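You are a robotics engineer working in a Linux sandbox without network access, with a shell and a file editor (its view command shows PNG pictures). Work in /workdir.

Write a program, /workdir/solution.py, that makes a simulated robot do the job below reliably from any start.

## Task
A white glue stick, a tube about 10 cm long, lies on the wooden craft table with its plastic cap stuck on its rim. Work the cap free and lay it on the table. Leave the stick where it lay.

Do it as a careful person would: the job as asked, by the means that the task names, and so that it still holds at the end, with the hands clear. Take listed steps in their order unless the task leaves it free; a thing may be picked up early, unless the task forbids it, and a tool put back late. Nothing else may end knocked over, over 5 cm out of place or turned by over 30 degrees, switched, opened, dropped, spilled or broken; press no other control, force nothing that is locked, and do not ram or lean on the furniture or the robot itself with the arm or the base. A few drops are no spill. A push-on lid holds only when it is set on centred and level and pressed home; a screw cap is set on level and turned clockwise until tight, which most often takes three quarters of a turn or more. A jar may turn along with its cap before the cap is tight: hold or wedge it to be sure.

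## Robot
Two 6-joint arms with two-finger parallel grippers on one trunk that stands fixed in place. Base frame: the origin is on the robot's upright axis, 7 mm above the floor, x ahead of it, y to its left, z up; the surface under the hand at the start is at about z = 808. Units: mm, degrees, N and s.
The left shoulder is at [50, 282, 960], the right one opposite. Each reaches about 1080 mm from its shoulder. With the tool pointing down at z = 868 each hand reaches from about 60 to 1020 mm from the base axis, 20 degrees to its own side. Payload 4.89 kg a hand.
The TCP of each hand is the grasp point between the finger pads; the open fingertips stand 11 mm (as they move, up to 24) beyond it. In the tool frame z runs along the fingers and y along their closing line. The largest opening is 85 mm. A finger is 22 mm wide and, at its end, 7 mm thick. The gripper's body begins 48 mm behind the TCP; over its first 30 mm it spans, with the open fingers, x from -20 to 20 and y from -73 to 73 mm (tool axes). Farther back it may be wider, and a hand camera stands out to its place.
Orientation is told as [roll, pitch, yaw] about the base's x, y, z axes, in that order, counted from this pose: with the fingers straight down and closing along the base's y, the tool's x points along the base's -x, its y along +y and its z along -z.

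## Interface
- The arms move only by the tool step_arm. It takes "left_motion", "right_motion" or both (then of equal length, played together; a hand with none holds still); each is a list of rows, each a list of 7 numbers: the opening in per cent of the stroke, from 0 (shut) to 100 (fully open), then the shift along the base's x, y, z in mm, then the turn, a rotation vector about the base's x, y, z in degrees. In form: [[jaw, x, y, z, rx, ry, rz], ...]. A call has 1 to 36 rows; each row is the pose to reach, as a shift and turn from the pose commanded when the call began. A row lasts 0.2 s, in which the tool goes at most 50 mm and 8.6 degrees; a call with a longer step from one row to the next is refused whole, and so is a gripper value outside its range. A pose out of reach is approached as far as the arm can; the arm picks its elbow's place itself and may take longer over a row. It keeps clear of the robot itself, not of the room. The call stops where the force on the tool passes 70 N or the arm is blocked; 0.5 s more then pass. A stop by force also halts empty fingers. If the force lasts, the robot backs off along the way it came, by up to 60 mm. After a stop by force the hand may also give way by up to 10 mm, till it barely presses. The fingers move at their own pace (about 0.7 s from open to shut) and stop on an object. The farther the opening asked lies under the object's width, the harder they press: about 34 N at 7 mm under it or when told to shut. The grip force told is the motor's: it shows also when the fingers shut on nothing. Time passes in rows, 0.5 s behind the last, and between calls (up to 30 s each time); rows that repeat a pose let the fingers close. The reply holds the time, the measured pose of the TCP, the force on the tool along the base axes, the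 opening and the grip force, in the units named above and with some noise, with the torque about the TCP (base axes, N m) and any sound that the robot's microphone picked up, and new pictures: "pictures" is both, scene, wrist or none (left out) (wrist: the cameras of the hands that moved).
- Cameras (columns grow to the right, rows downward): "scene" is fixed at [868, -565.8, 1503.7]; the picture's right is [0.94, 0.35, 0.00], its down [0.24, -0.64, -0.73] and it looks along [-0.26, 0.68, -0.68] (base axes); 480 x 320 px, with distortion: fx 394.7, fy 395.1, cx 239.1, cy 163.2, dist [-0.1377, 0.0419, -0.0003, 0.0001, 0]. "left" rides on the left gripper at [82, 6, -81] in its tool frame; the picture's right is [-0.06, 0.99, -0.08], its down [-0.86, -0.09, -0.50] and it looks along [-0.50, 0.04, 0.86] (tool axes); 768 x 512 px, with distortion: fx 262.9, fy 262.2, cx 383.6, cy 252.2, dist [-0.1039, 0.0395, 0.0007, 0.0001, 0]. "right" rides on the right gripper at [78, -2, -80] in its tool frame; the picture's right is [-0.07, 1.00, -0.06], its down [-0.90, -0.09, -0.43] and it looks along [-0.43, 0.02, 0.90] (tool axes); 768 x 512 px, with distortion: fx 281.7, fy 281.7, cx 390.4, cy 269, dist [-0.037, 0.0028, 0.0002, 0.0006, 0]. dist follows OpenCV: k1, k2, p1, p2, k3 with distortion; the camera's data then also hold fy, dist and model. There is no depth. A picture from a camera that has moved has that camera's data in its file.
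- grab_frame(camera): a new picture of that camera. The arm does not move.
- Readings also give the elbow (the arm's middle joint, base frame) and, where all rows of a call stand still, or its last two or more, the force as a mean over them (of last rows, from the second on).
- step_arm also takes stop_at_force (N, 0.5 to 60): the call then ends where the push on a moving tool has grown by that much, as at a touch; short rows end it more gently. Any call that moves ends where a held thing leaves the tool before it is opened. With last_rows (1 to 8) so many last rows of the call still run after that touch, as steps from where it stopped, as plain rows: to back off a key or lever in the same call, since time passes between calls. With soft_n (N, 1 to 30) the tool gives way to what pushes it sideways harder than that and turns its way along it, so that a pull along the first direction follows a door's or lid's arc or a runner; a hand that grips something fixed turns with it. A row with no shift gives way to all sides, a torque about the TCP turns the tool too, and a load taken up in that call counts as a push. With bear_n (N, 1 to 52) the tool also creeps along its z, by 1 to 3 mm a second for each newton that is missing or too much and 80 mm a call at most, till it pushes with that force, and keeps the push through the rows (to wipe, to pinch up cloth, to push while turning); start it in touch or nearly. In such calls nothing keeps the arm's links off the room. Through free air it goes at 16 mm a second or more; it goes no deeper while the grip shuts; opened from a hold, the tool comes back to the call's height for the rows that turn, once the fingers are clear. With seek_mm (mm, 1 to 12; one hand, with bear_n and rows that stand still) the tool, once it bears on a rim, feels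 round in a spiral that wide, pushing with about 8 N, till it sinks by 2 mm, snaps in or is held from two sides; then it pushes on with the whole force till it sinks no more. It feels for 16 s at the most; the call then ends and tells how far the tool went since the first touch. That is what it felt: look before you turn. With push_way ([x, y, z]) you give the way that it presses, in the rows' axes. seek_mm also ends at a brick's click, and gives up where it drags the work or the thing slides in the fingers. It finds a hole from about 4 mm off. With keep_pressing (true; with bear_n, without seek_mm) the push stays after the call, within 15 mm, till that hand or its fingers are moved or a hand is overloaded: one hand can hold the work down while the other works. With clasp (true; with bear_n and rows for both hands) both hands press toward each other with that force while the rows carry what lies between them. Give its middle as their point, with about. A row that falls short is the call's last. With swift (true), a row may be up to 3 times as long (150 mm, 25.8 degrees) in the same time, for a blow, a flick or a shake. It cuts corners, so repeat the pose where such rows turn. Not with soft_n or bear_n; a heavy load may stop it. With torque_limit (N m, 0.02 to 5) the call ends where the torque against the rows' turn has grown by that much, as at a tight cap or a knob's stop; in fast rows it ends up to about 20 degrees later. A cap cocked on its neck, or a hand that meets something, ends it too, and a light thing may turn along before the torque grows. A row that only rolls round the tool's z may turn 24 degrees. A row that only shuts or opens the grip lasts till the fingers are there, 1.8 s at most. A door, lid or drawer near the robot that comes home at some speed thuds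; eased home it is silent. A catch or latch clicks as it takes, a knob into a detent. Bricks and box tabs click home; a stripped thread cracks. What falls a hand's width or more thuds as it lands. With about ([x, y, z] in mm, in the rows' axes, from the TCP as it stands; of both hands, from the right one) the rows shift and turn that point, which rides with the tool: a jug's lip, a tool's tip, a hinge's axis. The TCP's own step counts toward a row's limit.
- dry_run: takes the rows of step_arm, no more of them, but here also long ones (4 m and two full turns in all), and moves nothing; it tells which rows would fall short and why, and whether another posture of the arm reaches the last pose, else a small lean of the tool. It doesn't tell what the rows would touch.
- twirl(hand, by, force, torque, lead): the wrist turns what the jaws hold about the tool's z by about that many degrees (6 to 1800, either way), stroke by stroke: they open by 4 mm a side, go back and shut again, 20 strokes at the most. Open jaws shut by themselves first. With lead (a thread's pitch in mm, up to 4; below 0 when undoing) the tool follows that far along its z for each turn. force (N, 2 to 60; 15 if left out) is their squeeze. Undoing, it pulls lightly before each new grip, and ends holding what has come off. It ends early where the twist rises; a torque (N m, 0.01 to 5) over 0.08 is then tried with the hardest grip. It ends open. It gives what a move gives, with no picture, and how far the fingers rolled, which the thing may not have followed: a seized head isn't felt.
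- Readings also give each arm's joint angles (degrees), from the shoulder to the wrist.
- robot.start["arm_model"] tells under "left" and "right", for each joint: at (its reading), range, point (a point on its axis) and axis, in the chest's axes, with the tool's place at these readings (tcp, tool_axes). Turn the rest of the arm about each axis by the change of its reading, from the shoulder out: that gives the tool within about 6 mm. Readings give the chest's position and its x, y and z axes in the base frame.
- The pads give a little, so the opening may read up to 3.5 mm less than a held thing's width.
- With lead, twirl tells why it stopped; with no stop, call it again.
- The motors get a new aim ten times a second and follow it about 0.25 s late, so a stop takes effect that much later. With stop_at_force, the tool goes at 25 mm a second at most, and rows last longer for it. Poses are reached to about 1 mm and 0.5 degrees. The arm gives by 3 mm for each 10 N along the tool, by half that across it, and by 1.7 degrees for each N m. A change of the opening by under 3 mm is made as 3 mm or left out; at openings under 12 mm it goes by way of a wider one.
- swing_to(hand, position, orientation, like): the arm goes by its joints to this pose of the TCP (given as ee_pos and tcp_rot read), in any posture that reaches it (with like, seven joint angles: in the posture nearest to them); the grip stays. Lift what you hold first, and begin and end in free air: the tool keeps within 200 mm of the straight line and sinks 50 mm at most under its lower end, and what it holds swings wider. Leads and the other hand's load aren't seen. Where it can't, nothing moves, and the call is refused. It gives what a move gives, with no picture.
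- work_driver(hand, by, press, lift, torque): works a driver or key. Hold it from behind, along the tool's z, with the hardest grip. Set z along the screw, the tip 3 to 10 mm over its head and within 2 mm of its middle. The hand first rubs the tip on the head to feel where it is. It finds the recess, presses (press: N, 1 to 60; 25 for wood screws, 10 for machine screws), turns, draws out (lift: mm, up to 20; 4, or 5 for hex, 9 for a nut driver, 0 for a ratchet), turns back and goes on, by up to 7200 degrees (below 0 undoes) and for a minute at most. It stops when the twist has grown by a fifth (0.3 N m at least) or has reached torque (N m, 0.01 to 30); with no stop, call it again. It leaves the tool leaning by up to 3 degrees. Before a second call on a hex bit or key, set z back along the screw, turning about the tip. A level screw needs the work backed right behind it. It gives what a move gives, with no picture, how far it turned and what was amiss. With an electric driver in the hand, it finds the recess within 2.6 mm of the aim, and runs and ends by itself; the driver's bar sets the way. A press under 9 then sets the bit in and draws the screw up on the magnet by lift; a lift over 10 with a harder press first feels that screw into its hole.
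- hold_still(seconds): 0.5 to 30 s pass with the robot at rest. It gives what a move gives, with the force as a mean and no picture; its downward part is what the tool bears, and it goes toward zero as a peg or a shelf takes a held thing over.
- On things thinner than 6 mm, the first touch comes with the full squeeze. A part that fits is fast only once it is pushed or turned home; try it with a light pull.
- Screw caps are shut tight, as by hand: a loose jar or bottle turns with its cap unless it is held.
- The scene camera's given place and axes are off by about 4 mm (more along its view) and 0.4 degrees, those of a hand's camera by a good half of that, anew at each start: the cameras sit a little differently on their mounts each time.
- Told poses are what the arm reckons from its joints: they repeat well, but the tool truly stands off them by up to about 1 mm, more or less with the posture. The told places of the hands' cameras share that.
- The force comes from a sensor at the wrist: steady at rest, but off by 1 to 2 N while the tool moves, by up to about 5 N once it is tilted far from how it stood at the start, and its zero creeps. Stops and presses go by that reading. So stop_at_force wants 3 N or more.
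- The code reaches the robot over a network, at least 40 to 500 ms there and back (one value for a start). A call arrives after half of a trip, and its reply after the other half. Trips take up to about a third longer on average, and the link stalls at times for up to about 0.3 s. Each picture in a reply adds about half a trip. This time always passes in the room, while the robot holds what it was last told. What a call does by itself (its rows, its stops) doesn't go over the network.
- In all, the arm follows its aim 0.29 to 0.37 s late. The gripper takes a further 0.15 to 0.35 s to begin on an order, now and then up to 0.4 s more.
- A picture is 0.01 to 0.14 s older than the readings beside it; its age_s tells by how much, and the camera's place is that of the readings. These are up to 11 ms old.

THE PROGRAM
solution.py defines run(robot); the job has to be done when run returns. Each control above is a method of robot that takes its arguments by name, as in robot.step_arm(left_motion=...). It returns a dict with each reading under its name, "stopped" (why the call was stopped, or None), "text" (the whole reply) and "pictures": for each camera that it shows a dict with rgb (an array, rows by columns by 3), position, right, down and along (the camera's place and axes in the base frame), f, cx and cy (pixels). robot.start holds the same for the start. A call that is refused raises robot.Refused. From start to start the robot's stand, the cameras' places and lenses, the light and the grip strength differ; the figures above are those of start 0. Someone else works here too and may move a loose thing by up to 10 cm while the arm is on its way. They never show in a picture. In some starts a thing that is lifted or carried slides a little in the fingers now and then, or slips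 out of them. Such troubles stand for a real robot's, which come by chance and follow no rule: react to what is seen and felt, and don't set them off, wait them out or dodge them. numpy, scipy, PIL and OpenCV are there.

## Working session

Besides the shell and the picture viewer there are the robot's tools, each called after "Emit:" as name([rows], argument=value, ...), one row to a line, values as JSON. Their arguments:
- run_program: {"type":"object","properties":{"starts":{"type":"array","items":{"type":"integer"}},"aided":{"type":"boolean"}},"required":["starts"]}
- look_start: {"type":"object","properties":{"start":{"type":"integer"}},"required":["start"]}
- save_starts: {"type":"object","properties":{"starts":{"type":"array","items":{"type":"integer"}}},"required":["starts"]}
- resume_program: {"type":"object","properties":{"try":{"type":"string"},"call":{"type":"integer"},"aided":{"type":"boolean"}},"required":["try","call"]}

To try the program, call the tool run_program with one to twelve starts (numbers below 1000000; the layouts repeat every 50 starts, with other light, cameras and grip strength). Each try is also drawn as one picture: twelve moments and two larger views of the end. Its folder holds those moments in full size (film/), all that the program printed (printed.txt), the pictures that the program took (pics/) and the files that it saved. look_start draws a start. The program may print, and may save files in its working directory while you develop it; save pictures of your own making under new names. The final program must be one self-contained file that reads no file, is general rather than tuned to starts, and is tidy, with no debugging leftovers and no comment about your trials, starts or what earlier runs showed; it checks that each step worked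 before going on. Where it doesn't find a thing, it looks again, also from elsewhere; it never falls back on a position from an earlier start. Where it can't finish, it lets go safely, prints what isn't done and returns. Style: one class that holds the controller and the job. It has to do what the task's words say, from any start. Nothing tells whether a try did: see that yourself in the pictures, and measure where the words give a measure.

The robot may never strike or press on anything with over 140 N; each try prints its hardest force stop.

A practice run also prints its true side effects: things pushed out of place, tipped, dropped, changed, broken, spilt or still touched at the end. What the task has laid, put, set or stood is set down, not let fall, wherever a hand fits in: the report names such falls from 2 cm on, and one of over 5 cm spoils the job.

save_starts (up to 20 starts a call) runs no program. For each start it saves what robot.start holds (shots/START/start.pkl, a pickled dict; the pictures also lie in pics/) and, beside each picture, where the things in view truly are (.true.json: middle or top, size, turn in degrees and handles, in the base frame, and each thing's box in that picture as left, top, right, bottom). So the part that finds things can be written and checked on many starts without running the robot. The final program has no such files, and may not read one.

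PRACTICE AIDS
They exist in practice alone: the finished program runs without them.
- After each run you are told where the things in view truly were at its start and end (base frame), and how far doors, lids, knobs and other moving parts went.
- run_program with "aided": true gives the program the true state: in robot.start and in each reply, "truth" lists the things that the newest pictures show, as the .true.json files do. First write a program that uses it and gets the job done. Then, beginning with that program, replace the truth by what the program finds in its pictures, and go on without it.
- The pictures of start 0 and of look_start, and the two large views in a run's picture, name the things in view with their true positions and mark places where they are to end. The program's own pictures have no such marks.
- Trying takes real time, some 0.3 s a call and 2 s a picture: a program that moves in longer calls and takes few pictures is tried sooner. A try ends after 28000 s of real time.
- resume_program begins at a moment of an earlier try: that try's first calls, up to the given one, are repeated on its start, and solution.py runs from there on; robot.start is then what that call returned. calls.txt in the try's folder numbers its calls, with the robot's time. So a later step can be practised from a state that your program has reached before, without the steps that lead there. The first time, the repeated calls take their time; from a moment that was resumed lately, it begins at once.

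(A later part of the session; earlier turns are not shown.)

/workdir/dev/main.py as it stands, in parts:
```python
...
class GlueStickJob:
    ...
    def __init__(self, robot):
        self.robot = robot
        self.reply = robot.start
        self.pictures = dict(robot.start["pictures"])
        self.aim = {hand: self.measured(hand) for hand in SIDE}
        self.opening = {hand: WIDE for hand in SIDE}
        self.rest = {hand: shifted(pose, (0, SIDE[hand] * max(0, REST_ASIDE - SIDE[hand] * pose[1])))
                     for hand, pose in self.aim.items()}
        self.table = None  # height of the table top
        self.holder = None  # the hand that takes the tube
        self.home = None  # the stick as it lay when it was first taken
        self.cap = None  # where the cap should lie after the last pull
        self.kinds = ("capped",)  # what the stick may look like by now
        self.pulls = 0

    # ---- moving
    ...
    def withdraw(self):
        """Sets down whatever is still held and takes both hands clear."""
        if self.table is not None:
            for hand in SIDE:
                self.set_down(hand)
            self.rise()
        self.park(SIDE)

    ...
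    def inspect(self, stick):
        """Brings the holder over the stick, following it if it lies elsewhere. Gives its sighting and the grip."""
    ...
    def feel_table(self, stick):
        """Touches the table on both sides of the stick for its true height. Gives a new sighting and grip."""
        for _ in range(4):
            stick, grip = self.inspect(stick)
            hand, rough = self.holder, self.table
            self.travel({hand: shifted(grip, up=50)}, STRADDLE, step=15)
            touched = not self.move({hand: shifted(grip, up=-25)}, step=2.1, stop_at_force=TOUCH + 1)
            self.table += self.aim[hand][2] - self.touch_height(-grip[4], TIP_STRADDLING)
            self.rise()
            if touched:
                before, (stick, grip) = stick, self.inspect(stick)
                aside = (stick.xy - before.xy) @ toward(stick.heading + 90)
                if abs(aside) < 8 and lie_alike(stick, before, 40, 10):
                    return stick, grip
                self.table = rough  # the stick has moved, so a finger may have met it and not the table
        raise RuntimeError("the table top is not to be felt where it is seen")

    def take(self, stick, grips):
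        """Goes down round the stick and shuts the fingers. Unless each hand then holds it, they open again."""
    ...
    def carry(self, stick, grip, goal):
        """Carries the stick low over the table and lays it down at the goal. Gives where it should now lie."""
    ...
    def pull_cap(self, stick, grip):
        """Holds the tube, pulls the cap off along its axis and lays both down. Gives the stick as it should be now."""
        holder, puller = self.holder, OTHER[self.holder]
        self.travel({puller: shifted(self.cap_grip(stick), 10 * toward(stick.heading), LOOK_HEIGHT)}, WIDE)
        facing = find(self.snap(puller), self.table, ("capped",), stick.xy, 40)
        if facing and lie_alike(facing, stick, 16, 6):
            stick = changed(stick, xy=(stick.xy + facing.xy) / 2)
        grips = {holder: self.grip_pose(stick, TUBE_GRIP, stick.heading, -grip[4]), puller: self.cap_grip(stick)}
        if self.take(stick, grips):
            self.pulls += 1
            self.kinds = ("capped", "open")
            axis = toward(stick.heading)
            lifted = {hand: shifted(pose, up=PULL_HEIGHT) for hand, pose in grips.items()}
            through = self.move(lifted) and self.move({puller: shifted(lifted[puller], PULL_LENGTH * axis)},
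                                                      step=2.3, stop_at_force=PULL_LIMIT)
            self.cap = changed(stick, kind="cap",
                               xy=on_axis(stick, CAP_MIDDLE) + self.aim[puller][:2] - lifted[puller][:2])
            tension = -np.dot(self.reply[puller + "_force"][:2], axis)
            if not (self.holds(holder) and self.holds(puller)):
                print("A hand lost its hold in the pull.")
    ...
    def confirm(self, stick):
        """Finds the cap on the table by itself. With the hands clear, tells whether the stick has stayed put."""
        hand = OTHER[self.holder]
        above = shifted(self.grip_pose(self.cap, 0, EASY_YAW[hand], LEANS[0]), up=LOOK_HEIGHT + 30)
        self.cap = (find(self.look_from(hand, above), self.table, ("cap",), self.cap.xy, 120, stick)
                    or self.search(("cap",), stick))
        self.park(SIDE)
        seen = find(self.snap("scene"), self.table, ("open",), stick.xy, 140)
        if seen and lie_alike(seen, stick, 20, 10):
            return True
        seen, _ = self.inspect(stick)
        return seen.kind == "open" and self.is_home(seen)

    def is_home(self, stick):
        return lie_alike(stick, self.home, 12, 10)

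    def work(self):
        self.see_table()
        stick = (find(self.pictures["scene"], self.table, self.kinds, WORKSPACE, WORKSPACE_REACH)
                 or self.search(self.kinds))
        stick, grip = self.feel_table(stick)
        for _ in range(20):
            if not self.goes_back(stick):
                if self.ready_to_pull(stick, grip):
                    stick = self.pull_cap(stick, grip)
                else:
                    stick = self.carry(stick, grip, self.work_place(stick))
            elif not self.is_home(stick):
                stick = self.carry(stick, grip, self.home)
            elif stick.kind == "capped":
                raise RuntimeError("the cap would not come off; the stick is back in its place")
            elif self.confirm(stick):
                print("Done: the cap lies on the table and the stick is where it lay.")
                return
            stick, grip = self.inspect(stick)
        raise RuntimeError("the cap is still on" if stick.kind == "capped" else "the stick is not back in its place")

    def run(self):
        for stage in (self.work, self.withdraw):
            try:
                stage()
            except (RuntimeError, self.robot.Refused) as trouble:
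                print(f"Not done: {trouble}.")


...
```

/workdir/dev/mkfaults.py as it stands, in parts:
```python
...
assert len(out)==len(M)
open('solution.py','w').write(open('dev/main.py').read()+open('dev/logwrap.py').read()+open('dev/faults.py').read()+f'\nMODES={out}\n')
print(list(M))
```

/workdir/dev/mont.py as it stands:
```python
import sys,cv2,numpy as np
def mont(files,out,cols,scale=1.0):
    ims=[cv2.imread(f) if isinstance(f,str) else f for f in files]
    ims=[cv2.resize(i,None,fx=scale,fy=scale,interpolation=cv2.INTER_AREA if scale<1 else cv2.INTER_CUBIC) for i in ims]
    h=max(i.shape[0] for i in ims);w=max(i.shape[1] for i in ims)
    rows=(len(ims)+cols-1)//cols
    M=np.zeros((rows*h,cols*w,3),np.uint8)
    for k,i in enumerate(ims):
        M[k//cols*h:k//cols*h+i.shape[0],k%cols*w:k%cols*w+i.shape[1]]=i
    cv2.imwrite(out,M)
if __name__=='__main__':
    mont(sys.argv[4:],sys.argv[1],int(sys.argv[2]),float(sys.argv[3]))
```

View /tmp/m.png

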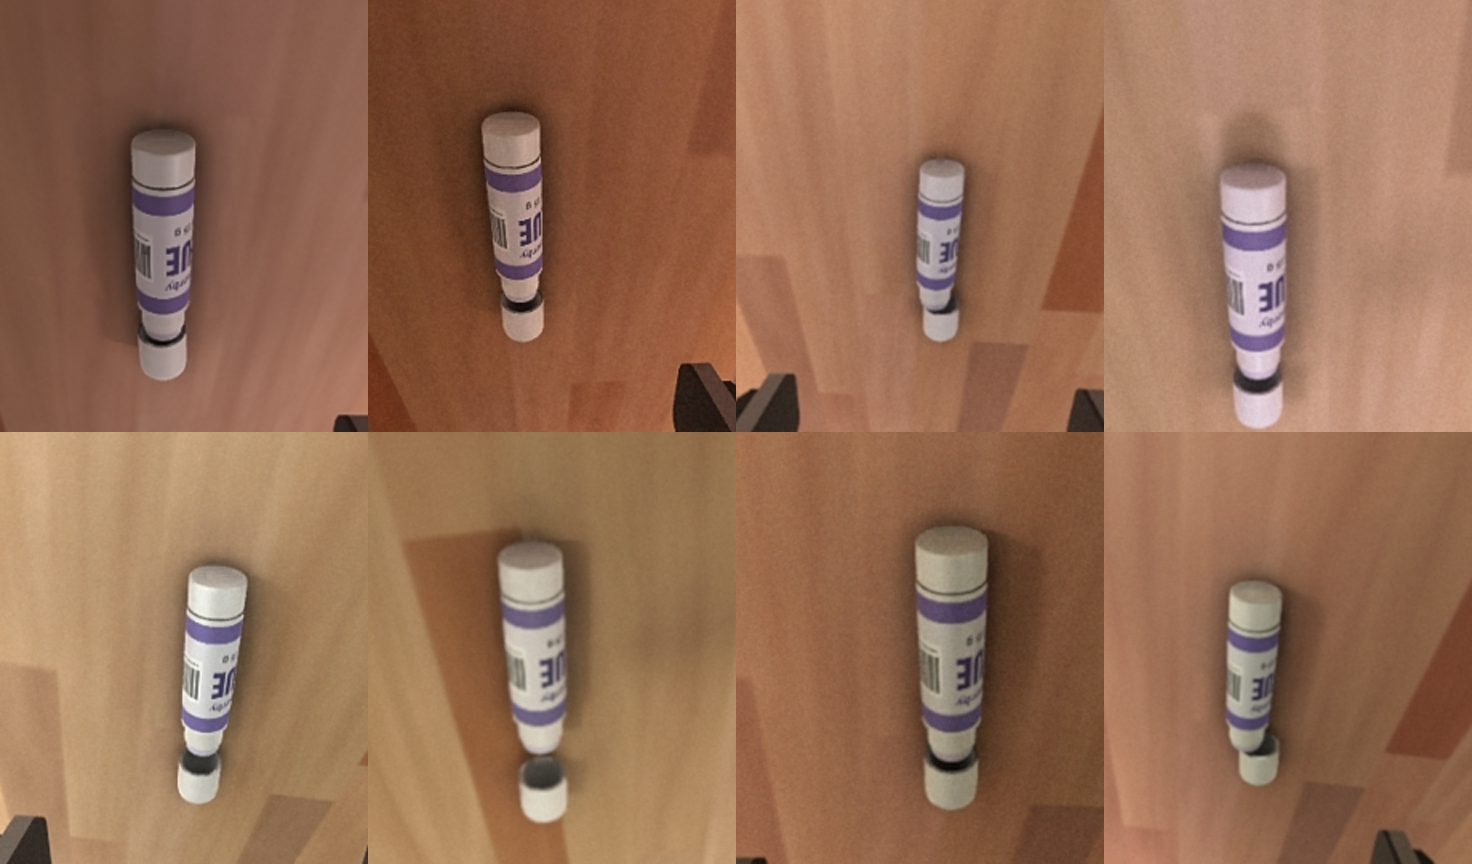

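```bash
cd /workdir && python3 - <<'EOF'
s=open('dev/main.py').read()
def rep(a,b):
    global s
    assert s.count(a)==1,a
    s=s.replace(a,b)
rep('''        if self.take(stick, grips):
            self.pulls += 1
''','''        self.pulls += 1
        if self.take(stick, grips):
''')
rep('''        self.pulls = 0
''','''        self.pulls = 0  # how many of the grips on the cap have been tried
        self.task = "taking the cap off"  # the part of the job that is under way
''')
rep('''        """Sets down whatever is still held and takes both hands clear."""
''','''        """Sets down whatever is still held and takes both hands clear."""
        self.task = "taking the hands clear"
''')
rep('''tells whether the stick has stayed put."""
''','''tells whether the stick has stayed put."""
        self.task = "checking where the cap and the stick lie"
''')
rep('''            elif not self.is_home(stick):
                stick = self.carry(stick, grip, self.home)
            elif stick.kind == "capped":
                raise RuntimeError("the cap would not come off; the stick is back in its place")
''','''            elif not self.is_home(stick):
                stick = self.carry(stick, grip, self.home)
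            elif stick.kind == "capped":
                raise RuntimeError("no pull freed it; the stick is back in its place")
''')
rep('''            stick, grip = self.inspect(stick)
        raise RuntimeError("the cap is still on" if stick.kind == "capped" else "the stick is not back in its place")
''','''            if stick.kind == "open":
                self.task = "putting the stick back"
            stick, grip = self.inspect(stick)
        raise RuntimeError("the stick does not come to lie where it should")
''')
rep('''    def work(self):
''','''    def work(self):
        """Finds the stick, then does whichever step its state calls for, till the job is seen to be done."""
''')
rep('''print(f"Not done: {trouble}.")''','''print(f"Not done: {self.task}, because {trouble}.")''')
open('dev/main.py','w').write(s)
EOF
sed -n '/def pull_cap/,$p' dev/main.py; awk 'length>120' dev/main.py; python3 - <<'EOF'
import ast,collections
src=open('/workdir/dev/main.py').read(); t=ast.parse(src)
loads=collections.Counter(n.id for n in ast.walk(t) if isinstance(n,ast.Name) and isinstance(n.ctx,ast.Load))
attrs=collections.Counter(n.attr for n in ast.walk(t) if isinstance(n,ast.Attribute) and isinstance(n.ctx,ast.Load))
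for n in ast.walk(t):
    if isinstance(n,ast.Name) and isinstance(n.ctx,ast.Store) and not loads[n.id] and n.id!='_': print('unused',n.id,n.lineno)
    if isinstance(n,ast.FunctionDef) and not loads[n.name] and not attrs[n.name]: print('unused def',n.name)
    if isinstance(n,ast.Attribute) and isinstance(n.ctx,ast.Store) and not attrs[n.attr]: print('unused attr',n.attr)
EOF
cp dev/main.py solution.py; grep -nE "open\(|truth|pickle" solution.py
```

```text
    def pull_cap(self, stick, grip):
        """Holds the tube, pulls the cap off along its axis and lays both down. Gives the stick as it should be now."""
        holder, puller = self.holder, OTHER[self.holder]
        self.travel({puller: shifted(self.cap_grip(stick), 10 * toward(stick.heading), LOOK_HEIGHT)}, WIDE)
        facing = find(self.snap(puller), self.table, ("capped",), stick.xy, 40)
        if facing and lie_alike(facing, stick, 16, 6):
            stick = changed(stick, xy=(stick.xy + facing.xy) / 2)
        grips = {holder: self.grip_pose(stick, TUBE_GRIP, stick.heading, -grip[4]), puller: self.cap_grip(stick)}
        self.pulls += 1
        if self.take(stick, grips):
            self.kinds = ("capped", "open")
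            axis = toward(stick.heading)
            lifted = {hand: shifted(pose, up=PULL_HEIGHT) for hand, pose in grips.items()}
            through = self.move(lifted) and self.move({puller: shifted(lifted[puller], PULL_LENGTH * axis)},
                                                      step=2.3, stop_at_force=PULL_LIMIT)
            self.cap = changed(stick, kind="cap",
                               xy=on_axis(stick, CAP_MIDDLE) + self.aim[puller][:2] - lifted[puller][:2])
            tension = -np.dot(self.reply[puller + "_force"][:2], axis)
            if not (self.holds(holder) and self.holds(puller)):
                print("A hand lost its hold in the pull.")
            elif tension > 10:
                print(f"The cap held against {tension:.0f} N.")
                self.move({puller: lifted[puller]}, step=5)
            elif through:
                self.kinds = ("open",)
                stick = changed(stick, kind="open")
            else:
                print("The pull was stopped.")
            for hand in (puller, holder):
                self.set_down(hand)
        self.rise()
        return stick

    def confirm(self, stick):
        """Finds the cap on the table by itself. With the hands clear, tells whether the stick has stayed put."""
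        self.task = "checking where the cap and the stick lie"
        hand = OTHER[self.holder]
        above = shifted(self.grip_pose(self.cap, 0, EASY_YAW[hand], LEANS[0]), up=LOOK_HEIGHT + 30)
        self.cap = (find(self.look_from(hand, above), self.table, ("cap",), self.cap.xy, 120, stick)
                    or self.search(("cap",), stick))
        self.park(SIDE)
        seen = find(self.snap("scene"), self.table, ("open",), stick.xy, 140)
        if seen and lie_alike(seen, stick, 20, 10):
            return True
        seen, _ = self.inspect(stick)
        return seen.kind == "open" and self.is_home(seen)

    def is_home(self, stick):
        return lie_alike(stick, self.home, 12, 10)

    def work(self):
        """Finds the stick, then does whichever step its state calls for, till the job is seen to be done."""
        self.see_table()
        stick = (find(self.pictures["scene"], self.table, self.kinds, WORKSPACE, WORKSPACE_REACH)
                 or self.search(self.kinds))
        stick, grip = self.feel_table(stick)
        for _ in range(20):
            if not self.goes_back(stick):
                if self.ready_to_pull(stick, grip):
                    stick = self.pull_cap(stick, grip)
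                else:
                    stick = self.carry(stick, grip, self.work_place(stick))
            elif not self.is_home(stick):
                stick = self.carry(stick, grip, self.home)
            elif stick.kind == "capped":
                raise RuntimeError("no pull freed it; the stick is back in its place")
            elif self.confirm(stick):
                print("Done: the cap lies on the table and the stick is where it lay.")
                return
            if stick.kind == "open":
                self.task = "putting the stick back"
            stick, grip = self.inspect(stick)
        raise RuntimeError("the stick does not come to lie where it should")

    def run(self):
        for stage in (self.work, self.withdraw):
            try:
                stage()
            except (RuntimeError, self.robot.Refused) as trouble:
                print(f"Not done: {self.task}, because {trouble}.")


def run(robot):
    GlueStickJob(robot).run()
unused def __init__
```

Emit:
run_program(starts=[333,334,335,336,337,338,339,340,341,342,343,344])

```text
start 333: the program ran to its end; ended at 102 s after 59 calls; force stops 0; side effects: none; picture: runs/019_start333/film.png
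truly, at the start (base frame, mm): glue stick middle [808.0, 10.0, 938.0], turned -93.0 degrees
truly, at the end (base frame, mm): glue stick middle [808.0, 11.0, 938.0], turned -93.0 degrees; glue stick cap middle [800.0, -109.0, 938.0], turned -179.0 degrees
Done: the cap lies on the table and the stick is where it lay.

start 334: the program ran to its end; ended at 107 s after 59 calls; force stops 0; side effects: none; picture: runs/019_start334/film.png
truly, at the start (base frame, mm): glue stick middle [795.0, -23.0, 952.0], turned -94.0 degrees; glue stick cap middle [835.0, -26.0, 952.0], turned -94.0 degrees
truly, at the end (base frame, mm): glue stick middle [796.0, -23.0, 952.0], turned -94.0 degrees; glue stick cap middle [796.0, 97.0, 951.0], turned 0.0 degrees; hello stamp middle [783.0, -605.0, 954.0], turned -92.0 degrees
Done: the cap lies on the table and the stick is where it lay.

start 335: the program ran to its end; ended at 102 s after 59 calls; force stops 0; side effects: none; picture: runs/019_start335/film.png
truly, at the start (base frame, mm): glue stick middle [836.0, -43.0, 839.0], turned -90.0 degrees; hello stamp middle [836.0, -617.0, 841.0], turned -92.0 degrees; thanks stamp middle [905.0, -542.0, 841.0], turned -35.0 degrees
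truly, at the end (base frame, mm): glue stick middle [836.0, -44.0, 839.0], turned -90.0 degrees; glue stick cap middle [799.0, 70.0, 839.0], turned 0.0 degrees; oblong card blank middle [886.0, 530.0, 829.0], turned -96.0 degrees; hello stamp middle [836.0, -617.0, 841.0], turned -92.0 degrees; thanks stamp middle [905.0, -542.0, 841.0], turned -35.0 degrees
Done: the cap lies on the table and the stick is where it lay.

start 336: the program ran to its end; ended at 106 s after 59 calls; force stops 0; side effects: none; picture: runs/019_start336/film.png
truly, at the start (base frame, mm): glue stick middle [831.0, 25.0, 854.0], turned -89.0 degrees; glue stick cap middle [867.0, 25.0, 854.0], turned -89.0 degrees
truly, at the end (base frame, mm): glue stick middle [832.0, 23.0, 854.0], turned -90.0 degrees; black fine-liner pen middle [881.0, 492.0, 849.0], turned -133.0 degrees; fine-liner cap middle [919.0, 454.0, 849.0], turned -133.0 degrees
truly, parts that move: tweezers arm turns from 3 (shut) to 0 (open) degrees: 2.6 at the start, 2.6 to 2.6 on the way, 2.6 at the end
Done: the cap lies on the table and the stick is where it lay.

start 337: the program ran to its end; ended at 100 s after 59 calls; force stops 0; side effects: none; picture: runs/019_start337/film.png
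truly, at the start (base frame, mm): glue stick middle [838.0, -49.0, 858.0], turned -94.0 degrees; glue stick cap middle [875.0, -52.0, 858.0], turned -94.0 degrees
truly, at the end (base frame, mm): glue stick middle [837.0, -47.0, 858.0], turned -93.0 degrees; glue stick cap middle [800.0, 70.0, 859.0], turned 0.0 degrees; black fine-liner pen middle [932.0, 365.0, 854.0], turned -126.0 degrees
Done: the cap lies on the table and the stick is where it lay.

start 338: the program ran to its end; ended at 102 s after 59 calls; force stops 0; side effects: none; picture: runs/019_start338/film.png
truly, at the start (base frame, mm): glue stick middle [882.0, 56.0, 848.0], turned -88.0 degrees; black fine-liner pen middle [922.0, 476.0, 843.0], turned -55.0 degrees
truly, at the end (base frame, mm): glue stick middle [881.0, 56.0, 848.0], turned -88.0 degrees; glue stick cap middle [801.0, -63.0, 848.0], turned 180.0 degrees; black fine-liner pen middle [922.0, 476.0, 843.0], turned -55.0 degrees
Done: the cap lies on the table and the stick is where it lay.

start 339: the program ran to its end; ended at 107 s after 59 calls; force stops 0; side effects: none; picture: runs/019_start339/film.png
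truly, at the start (base frame, mm): glue stick middle [809.0, -50.0, 940.0], turned -94.0 degrees; glue stick cap middle [849.0, -52.0, 940.0], turned -94.0 degrees
truly, at the end (base frame, mm): glue stick middle [809.0, -51.0, 940.0], turned -94.0 degrees; glue stick cap middle [799.0, 70.0, 940.0], turned 1.0 degrees
Done: the cap lies on the table and the stick is where it lay.

start 340: the program ran to its end; ended at 122 s after 59 calls; force stops 0; side effects: none; picture: runs/019_start340/film.png
truly, at the start (base frame, mm): glue stick middle [847.0, 52.0, 910.0], turned -87.0 degrees
truly, at the end (base frame, mm): glue stick middle [845.0, 52.0, 910.0], turned -87.0 degrees
Done: the cap lies on the table and the stick is where it lay.

start 341: the program ran to its end; ended at 119 s after 72 calls; force stops 0; side effects: none; picture: runs/019_start341/film.png
truly, at the start (base frame, mm): glue stick middle [887.0, -52.0, 863.0], turned -92.0 degrees
truly, at the end (base frame, mm): glue stick middle [887.0, -53.0, 864.0], turned -92.0 degrees; glue stick cap middle [799.0, 66.0, 863.0], turned 0.0 degrees
The stick slipped out of the fingers.
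The stick is not as expected; looking again.
Done: the cap lies on the table and the stick is where it lay.

start 342: the program ran to its end; ended at 137 s after 73 calls; force stops 0; side effects: none; picture: runs/019_start342/film.png
truly, at the start (base frame, mm): glue stick middle [853.0, 21.0, 845.0], turned -85.0 degrees; black fine-liner pen middle [882.0, 462.0, 840.0], turned -83.0 degrees; oblong card blank middle [861.0, 572.0, 835.0], turned -56.0 degrees; fine-liner cap middle [935.0, 467.0, 840.0], turned -83.0 degrees; oblong card blank middle [854.0, 659.0, 835.0], turned -64.0 degrees; pink card strip middle [1016.0, 534.0, 835.0], turned -68.0 degrees
truly, at the end (base frame, mm): glue stick middle [852.0, 21.0, 845.0], turned -85.0 degrees; black fine-liner pen middle [882.0, 462.0, 840.0], turned -83.0 degrees; oblong card blank middle [861.0, 572.0, 835.0], turned -56.0 degrees; fine-liner cap middle [935.0, 467.0, 840.0], turned -83.0 degrees; glue stick cap middle [800.0, -93.0, 845.0], turned 180.0 degrees; oblong card blank middle [854.0, 659.0, 835.0], turned -64.0 degrees; pink card strip middle [1016.0, 534.0, 835.0], turned -68.0 degrees
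truly, parts that move: tweezers arm turns from 3 (shut) to 0 (open) degrees: 2.6 at the start, 2.6 to 2.6 on the way, 2.6 at the end
The stick slipped out of the fingers.
The stick is not as expected; looking again.
Done: the cap lies on the table and the stick is where it lay.

start 343: the program ran to its end; ended at 105 s after 59 calls; force stops 0; side effects: none; picture: runs/019_start343/film.png
truly, at the start (base frame, mm): glue stick middle [843.0, -24.0, 866.0], turned -93.0 degrees; glue stick cap middle [879.0, -26.0, 866.0], turned -93.0 degrees
truly, at the end (base frame, mm): glue stick middle [843.0, -24.0, 866.0], turned -93.0 degrees; glue stick cap middle [801.0, 77.0, 866.0], turned 0.0 degrees
Done: the cap lies on the table and the stick is where it lay.

start 344: the program ran to its end; ended at 118 s after 59 calls; force stops 0; side effects: none; picture: runs/019_start344/film.png
truly, at the start (base frame, mm): glue stick middle [833.0, -92.0, 849.0], turned -95.0 degrees; hello stamp middle [830.0, -622.0, 851.0], turned -135.0 degrees; foam-taped card layer middle [982.0, -477.0, 841.0], turned -98.0 degrees; clear piercing ruler middle [982.0, -486.0, 843.0], turned -170.0 degrees; glue stick cap middle [869.0, -95.0, 849.0], turned -95.0 degrees; white twine middle [1025.0, -348.0, 844.0]
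truly, at the end (base frame, mm): glue stick middle [833.0, -92.0, 850.0], turned -96.0 degrees; hello stamp middle [830.0, -622.0, 851.0], turned -135.0 degrees; foam-taped card layer middle [982.0, -477.0, 841.0], turned -98.0 degrees; clear piercing ruler middle [982.0, -486.0, 843.0], turned -170.0 degrees; white twine middle [1025.0, -348.0, 844.0]
Done: the cap lies on the table and the stick is where it lay.
```

```bash
cd /workdir && files=""; for s in 333 334 335 336 337 338 339 340 341 342 343 344; do files="$files $(ls runs/019_start$s/film/11_*.png)"; done; python3 dev/mont.py /tmp/ends.png 4 0.7 $files
```

```text
(no output)
```

View /tmp/ends.png

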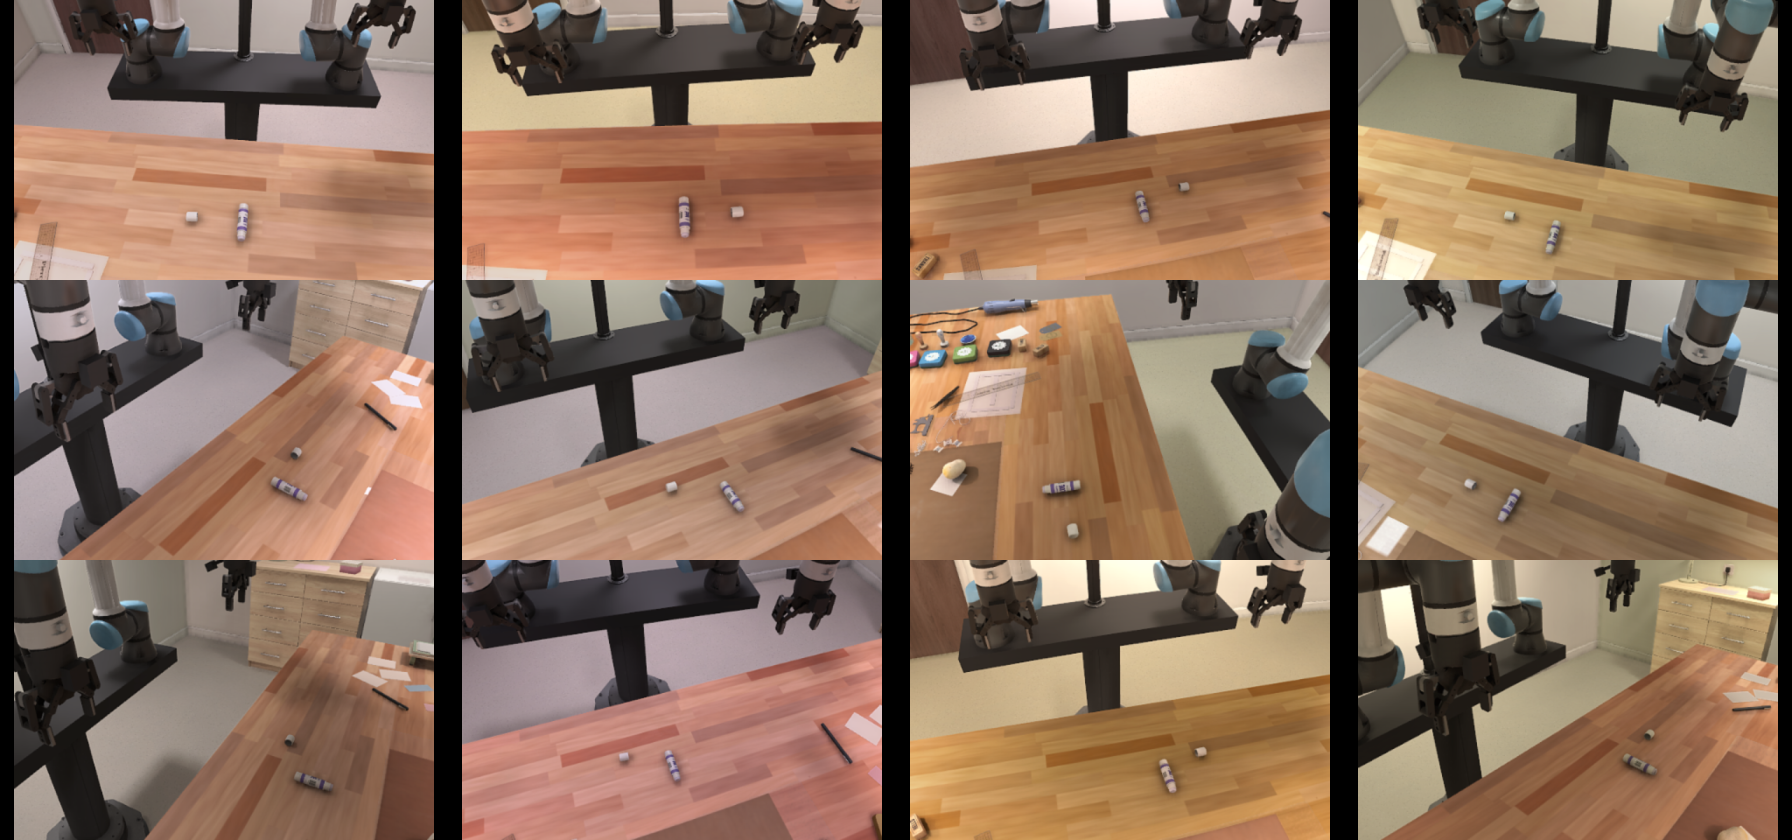

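Emit:
run_program(starts=[445,446,447,448,449,450,451,452,453,454,455,462])

```text
start 445: the program ran to its end; ended at 108 s after 59 calls; force stops 0; side effects: none; picture: runs/020_start445/film.png
truly, at the start (base frame, mm): glue stick middle [810.0, 75.0, 941.0], turned -84.0 degrees
truly, at the end (base frame, mm): glue stick middle [810.0, 76.0, 941.0], turned -84.0 degrees
Done: the cap lies on the table and the stick is where it lay.

start 446: the program ran to its end; ended at 108 s after 59 calls; force stops 0; side effects: none; picture: runs/020_start446/film.png
truly, at the start (base frame, mm): glue stick middle [845.0, -34.0, 860.0], turned -93.0 degrees
truly, at the end (base frame, mm): glue stick middle [845.0, -37.0, 860.0], turned -93.0 degrees
Done: the cap lies on the table and the stick is where it lay.

start 447: the program ran to its end; ended at 106 s after 59 calls; force stops 0; side effects: none; picture: runs/020_start447/film.png
truly, at the start (base frame, mm): glue stick middle [858.0, -77.0, 851.0], turned -94.0 degrees
truly, at the end (base frame, mm): glue stick middle [857.0, -79.0, 851.0], turned -93.0 degrees; glue stick cap middle [800.0, 37.0, 851.0], turned 1.0 degrees
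Done: the cap lies on the table and the stick is where it lay.

start 448: the program ran to its end; ended at 110 s after 59 calls; force stops 0; side effects: none; picture: runs/020_start448/film.png
truly, at the start (base frame, mm): glue stick middle [812.0, -58.0, 925.0], turned -95.0 degrees; glue stick cap middle [851.0, -61.0, 925.0], turned -95.0 degrees
truly, at the end (base frame, mm): glue stick middle [813.0, -57.0, 925.0], turned -95.0 degrees
Done: the cap lies on the table and the stick is where it lay.

start 449: the program ran to its end; ended at 112 s after 59 calls; force stops 0; side effects: none; picture: runs/020_start449/film.png
truly, at the start (base frame, mm): glue stick middle [808.0, -55.0, 921.0], turned -95.0 degrees
truly, at the end (base frame, mm): glue stick middle [808.0, -55.0, 921.0], turned -95.0 degrees; glue stick cap middle [800.0, 63.0, 920.0], turned 0.0 degrees
Done: the cap lies on the table and the stick is where it lay.

start 450: the program ran to its end; ended at 126 s after 59 calls; force stops 0; side effects: none; picture: runs/020_start450/film.png
truly, at the start (base frame, mm): glue stick middle [829.0, -69.0, 818.0], turned -95.0 degrees; hello stamp middle [800.0, -623.0, 820.0], turned -101.0 degrees; thanks stamp middle [878.0, -633.0, 820.0], turned -95.0 degrees; brown powdered gift tag middle [812.0, -688.0, 808.0], turned -59.0 degrees; foam-taped card layer middle [974.0, -439.0, 810.0], turned -98.0 degrees; clear piercing ruler middle [974.0, -448.0, 812.0], turned -169.0 degrees; glue stick cap middle [864.0, -72.0, 818.0], turned -95.0 degrees
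truly, at the end (base frame, mm): glue stick middle [829.0, -70.0, 818.0], turned -95.0 degrees; hello stamp middle [800.0, -623.0, 820.0], turned -101.0 degrees; thanks stamp middle [878.0, -633.0, 820.0], turned -95.0 degrees; glue stick cap middle [801.0, 44.0, 818.0], turned 0.0 degrees; foam-taped card layer middle [974.0, -439.0, 810.0], turned -98.0 degrees; brown powdered gift tag middle [812.0, -688.0, 808.0], turned -59.0 degrees; clear piercing ruler middle [974.0, -448.0, 812.0], turned -169.0 degrees; black fine-liner pen middle [941.0, 358.0, 813.0], turned -119.0 degrees
Done: the cap lies on the table and the stick is where it lay.

start 451: the program ran to its end; ended at 109 s after 59 calls; force stops 0; side effects: none; picture: runs/020_start451/film.png
truly, at the start (base frame, mm): glue stick middle [882.0, -116.0, 837.0], turned -94.0 degrees
truly, at the end (base frame, mm): glue stick middle [882.0, -115.0, 837.0], turned -94.0 degrees
Done: the cap lies on the table and the stick is where it lay.

start 452: the program ran to its end; ended at 118 s after 73 calls; force stops 0; side effects: none; picture: runs/020_start452/film.png
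truly, at the start (base frame, mm): glue stick middle [805.0, -77.0, 924.0], turned -97.0 degrees
truly, at the end (base frame, mm): glue stick middle [805.0, -79.0, 924.0], turned 83.0 degrees
The stick slipped out of the fingers.
The stick is not as expected; looking again.
Done: the cap lies on the table and the stick is where it lay.

start 453: the program ran to its end; ended at 108 s after 59 calls; force stops 0; side effects: none; picture: runs/020_start453/film.png
truly, at the start (base frame, mm): glue stick middle [797.0, -47.0, 921.0], turned -97.0 degrees; glue stick cap middle [835.0, -52.0, 921.0], turned -97.0 degrees
truly, at the end (base frame, mm): glue stick middle [796.0, -49.0, 921.0], turned -97.0 degrees; glue stick cap middle [797.0, 69.0, 921.0], turned 0.0 degrees
Done: the cap lies on the table and the stick is where it lay.

start 454: the program ran to its end; ended at 105 s after 59 calls; force stops 0; side effects: none; picture: runs/020_start454/film.png
truly, at the start (base frame, mm): glue stick middle [845.0, -128.0, 850.0], turned -96.0 degrees
truly, at the end (base frame, mm): glue stick middle [845.0, -128.0, 850.0], turned -96.0 degrees; glue stick cap middle [801.0, 34.0, 850.0], turned 0.0 degrees
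Done: the cap lies on the table and the stick is where it lay.

start 455: the program ran to its end; ended at 118 s after 59 calls; force stops 0; side effects: none; picture: runs/020_start455/film.png
truly, at the start (base frame, mm): glue stick middle [850.0, 59.0, 931.0], turned -85.0 degrees
truly, at the end (base frame, mm): glue stick middle [850.0, 59.0, 931.0], turned -85.0 degrees
Done: the cap lies on the table and the stick is where it lay.

start 462: the program ran to its end; ended at 106 s after 59 calls; force stops 0; side effects: none; picture: runs/020_start462/film.png
truly, at the start (base frame, mm): glue stick middle [759.0, -67.0, 951.0], turned -95.0 degrees
truly, at the end (base frame, mm): glue stick middle [759.0, -66.0, 951.0], turned -95.0 degrees
Done: the cap lies on the table and the stick is where it lay.
```

```bash
cd /workdir && python3 - <<'EOF'
import cv2,glob,sys
sys.path.insert(0,'dev')
from mont import mont
fs=[f for f in sorted(glob.glob('runs/020_start452/pics/*.png'))[3:] if 'scene' not in f]
ims=[]
for f in fs:
    im=cv2.imread(f)[40:400,230:560].copy(); cv2.putText(im,f.split('/')[-1],(4,18),0,0.6,(0,255,0),2); ims.append(im)
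mont(ims,'/tmp/m.png',5,1.1)
a=[cv2.imread(sorted(glob.glob('runs/020_start452/film/*.png'))[i]) for i in (0,-1)]
mont(a,'/tmp/m2.png',2,1.4)
EOF
```

```text
(no output)
```

View /tmp/m.png

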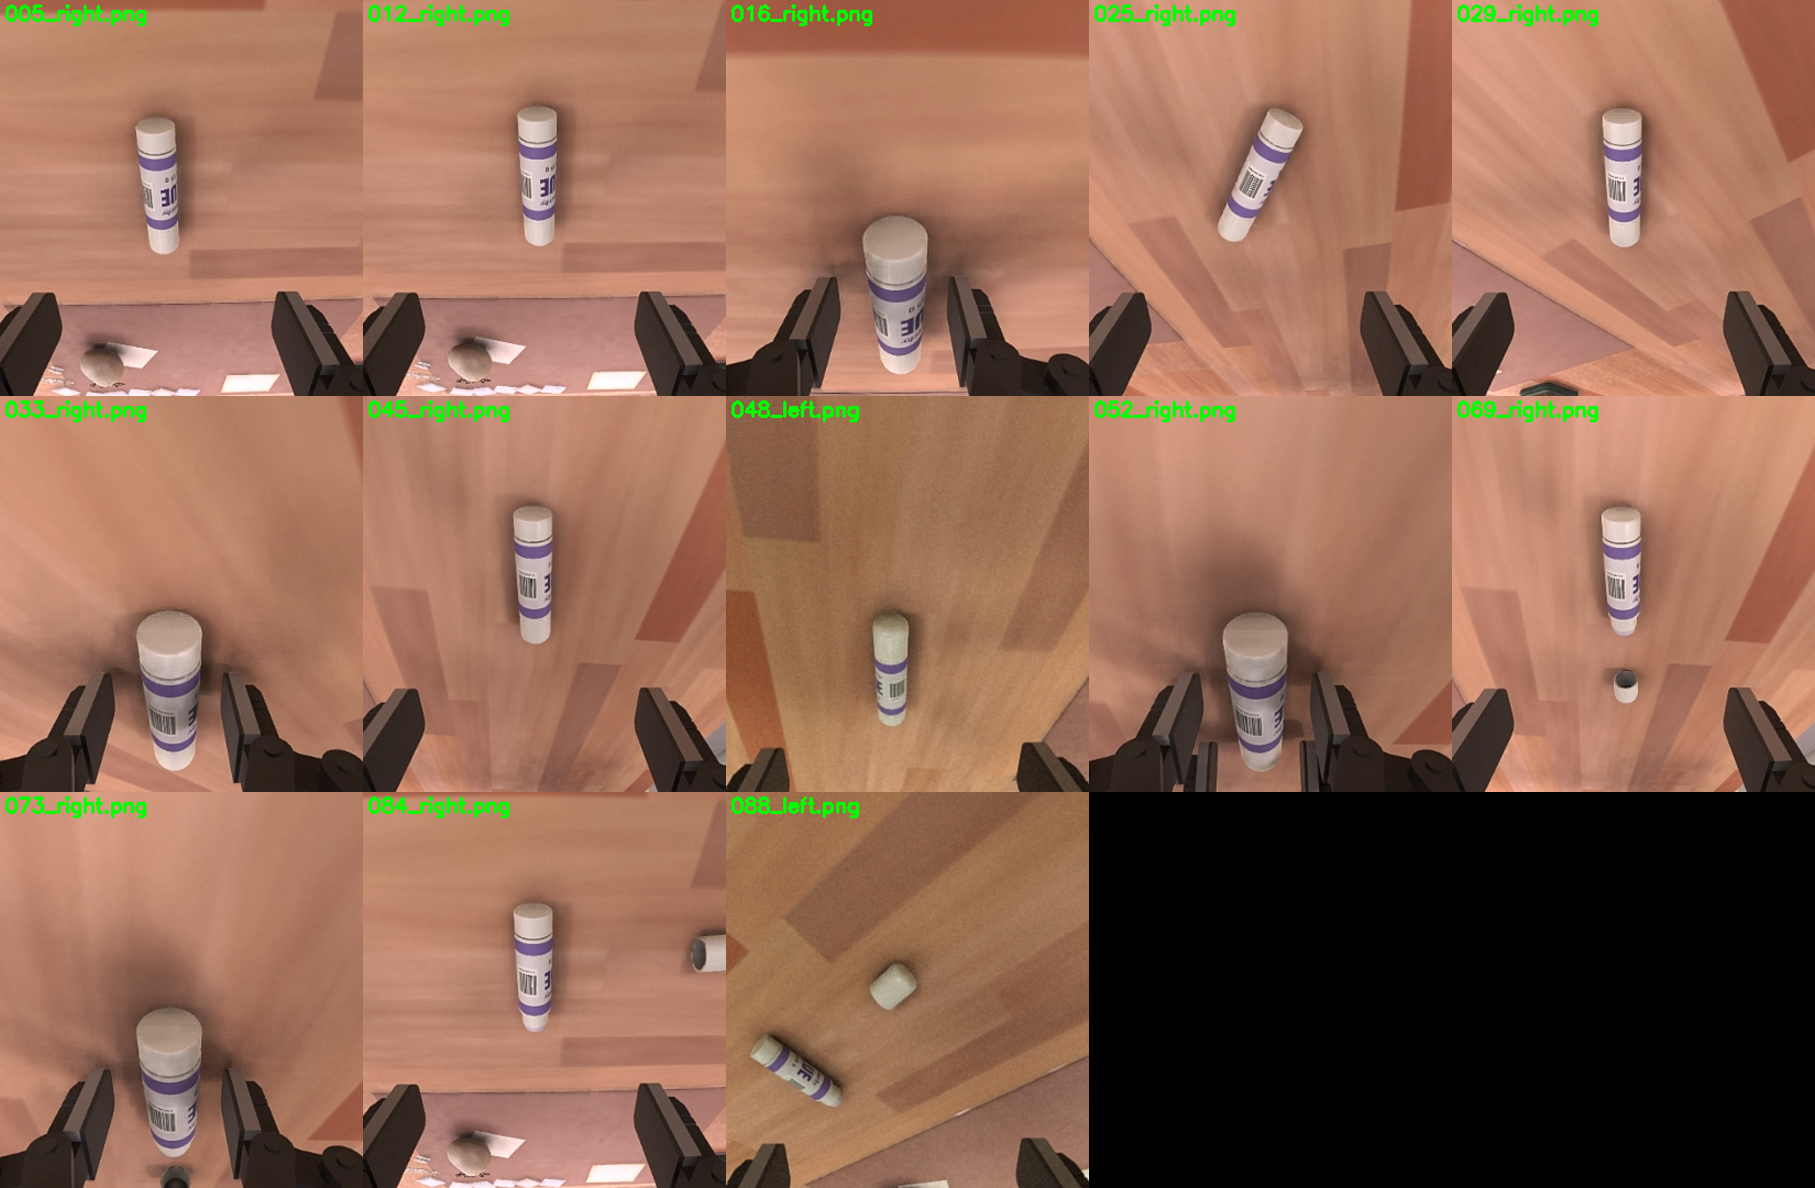

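View /tmp/m2.png

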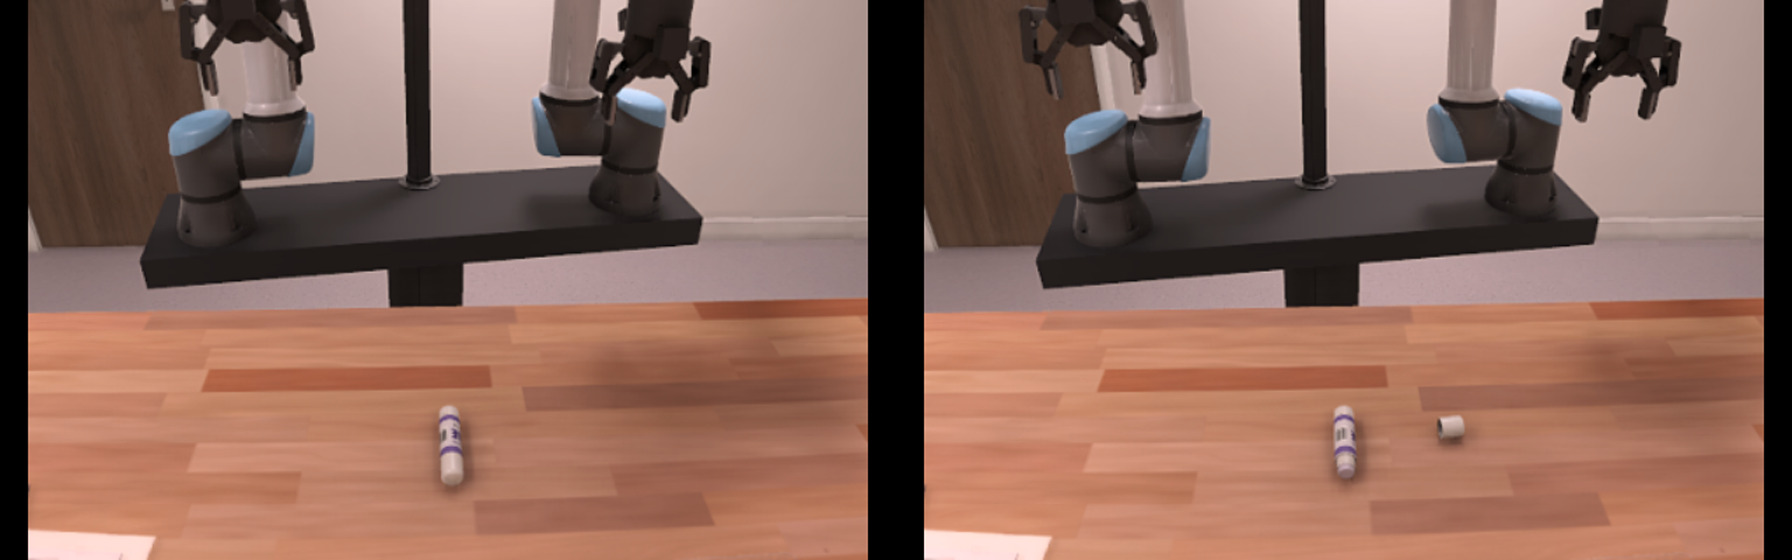

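Emit:
run_program(starts=[90356,123457,204858,317709,450010,561213,608816,733324,812328,901131,954117,999911])

```text
start 90356: the program ran to its end; ended at 123 s after 59 calls; force stops 0; side effects: none; picture: runs/021_start90356/film.png
truly, at the start (base frame, mm): glue stick middle [908.0, 54.0, 817.0], turned -83.0 degrees
truly, at the end (base frame, mm): glue stick middle [909.0, 53.0, 817.0], turned -84.0 degrees
Done: the cap lies on the table and the stick is where it lay.

start 123457: the program ran to its end; ended at 104 s after 59 calls; force stops 0; side effects: none; picture: runs/021_start123457/film.png
truly, at the start (base frame, mm): glue stick middle [844.0, 0.0, 865.0], turned -87.0 degrees; black fine-liner pen middle [898.0, 479.0, 860.0], turned -125.0 degrees; fine-liner cap middle [943.0, 447.0, 860.0], turned -125.0 degrees; glue stick cap middle [881.0, 2.0, 865.0], turned -87.0 degrees
truly, at the end (base frame, mm): glue stick middle [844.0, 2.0, 865.0], turned -87.0 degrees; glue stick cap middle [800.0, 121.0, 864.0], turned 0.0 degrees; black fine-liner pen middle [898.0, 479.0, 860.0], turned -125.0 degrees; fine-liner cap middle [943.0, 447.0, 860.0], turned -125.0 degrees; oblong card blank middle [884.0, 563.0, 855.0], turned -120.0 degrees
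Done: the cap lies on the table and the stick is where it lay.

start 204858: the program ran to its end; ended at 115 s after 59 calls; force stops 0; side effects: none; picture: runs/021_start204858/film.png
truly, at the start (base frame, mm): glue stick middle [817.0, 139.0, 934.0], turned -85.0 degrees
truly, at the end (base frame, mm): glue stick middle [815.0, 142.0, 934.0], turned -85.0 degrees
truly, parts that move: tweezers arm turns from 3 (shut) to 0 (open) degrees: 2.6 at the start, 2.6 to 2.6 on the way, 2.6 at the end
Done: the cap lies on the table and the stick is where it lay.

start 317709: the program ran to its end; ended at 105 s after 59 calls; force stops 0; side effects: none; picture: runs/021_start317709/film.png
truly, at the start (base frame, mm): glue stick middle [867.0, 14.0, 846.0], turned -88.0 degrees; glue stick cap middle [903.0, 14.0, 846.0], turned -88.0 degrees; black fine-liner pen middle [896.0, 441.0, 841.0], turned -110.0 degrees
truly, at the end (base frame, mm): glue stick middle [867.0, 13.0, 846.0], turned -89.0 degrees; black fine-liner pen middle [896.0, 441.0, 841.0], turned -110.0 degrees; fine-liner cap middle [946.0, 422.0, 841.0], turned -110.0 degrees
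truly, parts that move: tweezers arm turns from 3 (shut) to 0 (open) degrees: 2.6 at the start, 2.6 to 2.6 on the way, 2.6 at the end
Done: the cap lies on the table and the stick is where it lay.

start 450010: the program ran to its end; ended at 106 s after 59 calls; force stops 0; side effects: none; picture: runs/021_start450010/film.png
truly, at the start (base frame, mm): glue stick middle [792.0, -23.0, 912.0], turned -93.0 degrees
truly, at the end (base frame, mm): glue stick middle [793.0, -21.0, 913.0], turned -93.0 degrees; glue stick cap middle [789.0, 95.0, 913.0], turned 0.0 degrees
Done: the cap lies on the table and the stick is where it lay.

start 561213: the program ran to its end; ended at 102 s after 59 calls; force stops 0; side effects: none; picture: runs/021_start561213/film.png
truly, at the start (base frame, mm): glue stick middle [874.0, -127.0, 849.0], turned -94.0 degrees
truly, at the end (base frame, mm): glue stick middle [874.0, -128.0, 849.0], turned -94.0 degrees; glue stick cap middle [798.0, 36.0, 849.0], turned 1.0 degrees
Done: the cap lies on the table and the stick is where it lay.

start 608816: the program ran to its end; ended at 100 s after 59 calls; force stops 0; side effects: none; picture: runs/021_start608816/film.png
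truly, at the start (base frame, mm): glue stick middle [876.0, 31.0, 859.0], turned -90.0 degrees
truly, at the end (base frame, mm): glue stick middle [876.0, 29.0, 860.0], turned -90.0 degrees
Done: the cap lies on the table and the stick is where it lay.

start 733324: the program ran to its end; ended at 101 s after 59 calls; force stops 0; side effects: none; picture: runs/021_start733324/film.png
truly, at the start (base frame, mm): glue stick middle [911.0, 49.0, 820.0], turned -85.0 degrees; oblong card blank middle [953.0, 537.0, 810.0], turned -72.0 degrees; oblong card blank middle [911.0, 606.0, 810.0], turned -49.0 degrees; black fine-liner pen middle [982.0, 538.0, 815.0], turned -40.0 degrees
truly, at the end (base frame, mm): glue stick middle [911.0, 48.0, 820.0], turned -85.0 degrees
truly, parts that move: tweezers arm turns from 3 (shut) to 0 (open) degrees: 2.6 at the start, 2.6 to 2.6 on the way, 2.6 at the end
Done: the cap lies on the table and the stick is where it lay.

start 812328: the program ran to its end; ended at 108 s after 59 calls; force stops 0; side effects: none; picture: runs/021_start812328/film.png
truly, at the start (base frame, mm): glue stick middle [872.0, 62.0, 854.0], turned -87.0 degrees; fine-liner cap middle [941.0, 473.0, 849.0], turned -143.0 degrees; black fine-liner pen middle [909.0, 517.0, 849.0], turned -143.0 degrees; glue stick cap middle [908.0, 64.0, 854.0], turned -87.0 degrees
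truly, at the end (base frame, mm): glue stick middle [872.0, 62.0, 854.0], turned -87.0 degrees; black fine-liner pen middle [909.0, 517.0, 849.0], turned -143.0 degrees; fine-liner cap middle [941.0, 473.0, 849.0], turned -143.0 degrees
Done: the cap lies on the table and the stick is where it lay.

start 901131: the program ran to its end; ended at 114 s after 59 calls; force stops 0; side effects: none; picture: runs/021_start901131/film.png
truly, at the start (base frame, mm): glue stick middle [863.0, -4.0, 920.0], turned -91.0 degrees; glue stick cap middle [901.0, -5.0, 920.0], turned -91.0 degrees
truly, at the end (base frame, mm): glue stick middle [863.0, -3.0, 920.0], turned -91.0 degrees; glue stick cap middle [801.0, 112.0, 920.0], turned 1.0 degrees
Done: the cap lies on the table and the stick is where it lay.

start 954117: the program ran to its end; ended at 106 s after 59 calls; force stops 0; side effects: none; picture: runs/021_start954117/film.png
truly, at the start (base frame, mm): glue stick middle [892.0, 54.0, 835.0], turned -86.0 degrees; oblong card blank middle [902.0, 553.0, 826.0], turned -68.0 degrees; black fine-liner pen middle [1013.0, 484.0, 830.0], turned -67.0 degrees; glue stick cap middle [927.0, 57.0, 835.0], turned -86.0 degrees
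truly, at the end (base frame, mm): glue stick middle [893.0, 55.0, 835.0], turned -86.0 degrees; oblong card blank middle [902.0, 553.0, 826.0], turned -68.0 degrees; black fine-liner pen middle [1013.0, 484.0, 830.0], turned -67.0 degrees; glue stick cap middle [801.0, -64.0, 835.0], turned 180.0 degrees
Done: the cap lies on the table and the stick is where it lay.

start 999911: the program ran to its end; ended at 119 s after 59 calls; force stops 0; side effects: none; picture: runs/021_start999911/film.png
truly, at the start (base frame, mm): glue stick middle [896.0, -115.0, 832.0], turned -95.0 degrees; hello stamp middle [834.0, -668.0, 834.0], turned -111.0 degrees; thanks stamp middle [930.0, -652.0, 834.0], turned -118.0 degrees; foam-taped card layer middle [1042.0, -484.0, 824.0], turned -98.0 degrees
truly, at the end (base frame, mm): glue stick middle [895.0, -115.0, 832.0], turned -95.0 degrees; hello stamp middle [834.0, -668.0, 834.0], turned -111.0 degrees; thanks stamp middle [930.0, -652.0, 834.0], turned -118.0 degrees; foam-taped card layer middle [1042.0, -484.0, 824.0], turned -98.0 degrees
Done: the cap lies on the table and the stick is where it lay.
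```

```bash
cd /workdir && python3 dev/mont.py /tmp/ends.png 6 0.5 runs/020_start*/film/11_*.png runs/021_start*/film/11_*.png; cmp dev/main.py solution.py && echo same
```

```text
same
```

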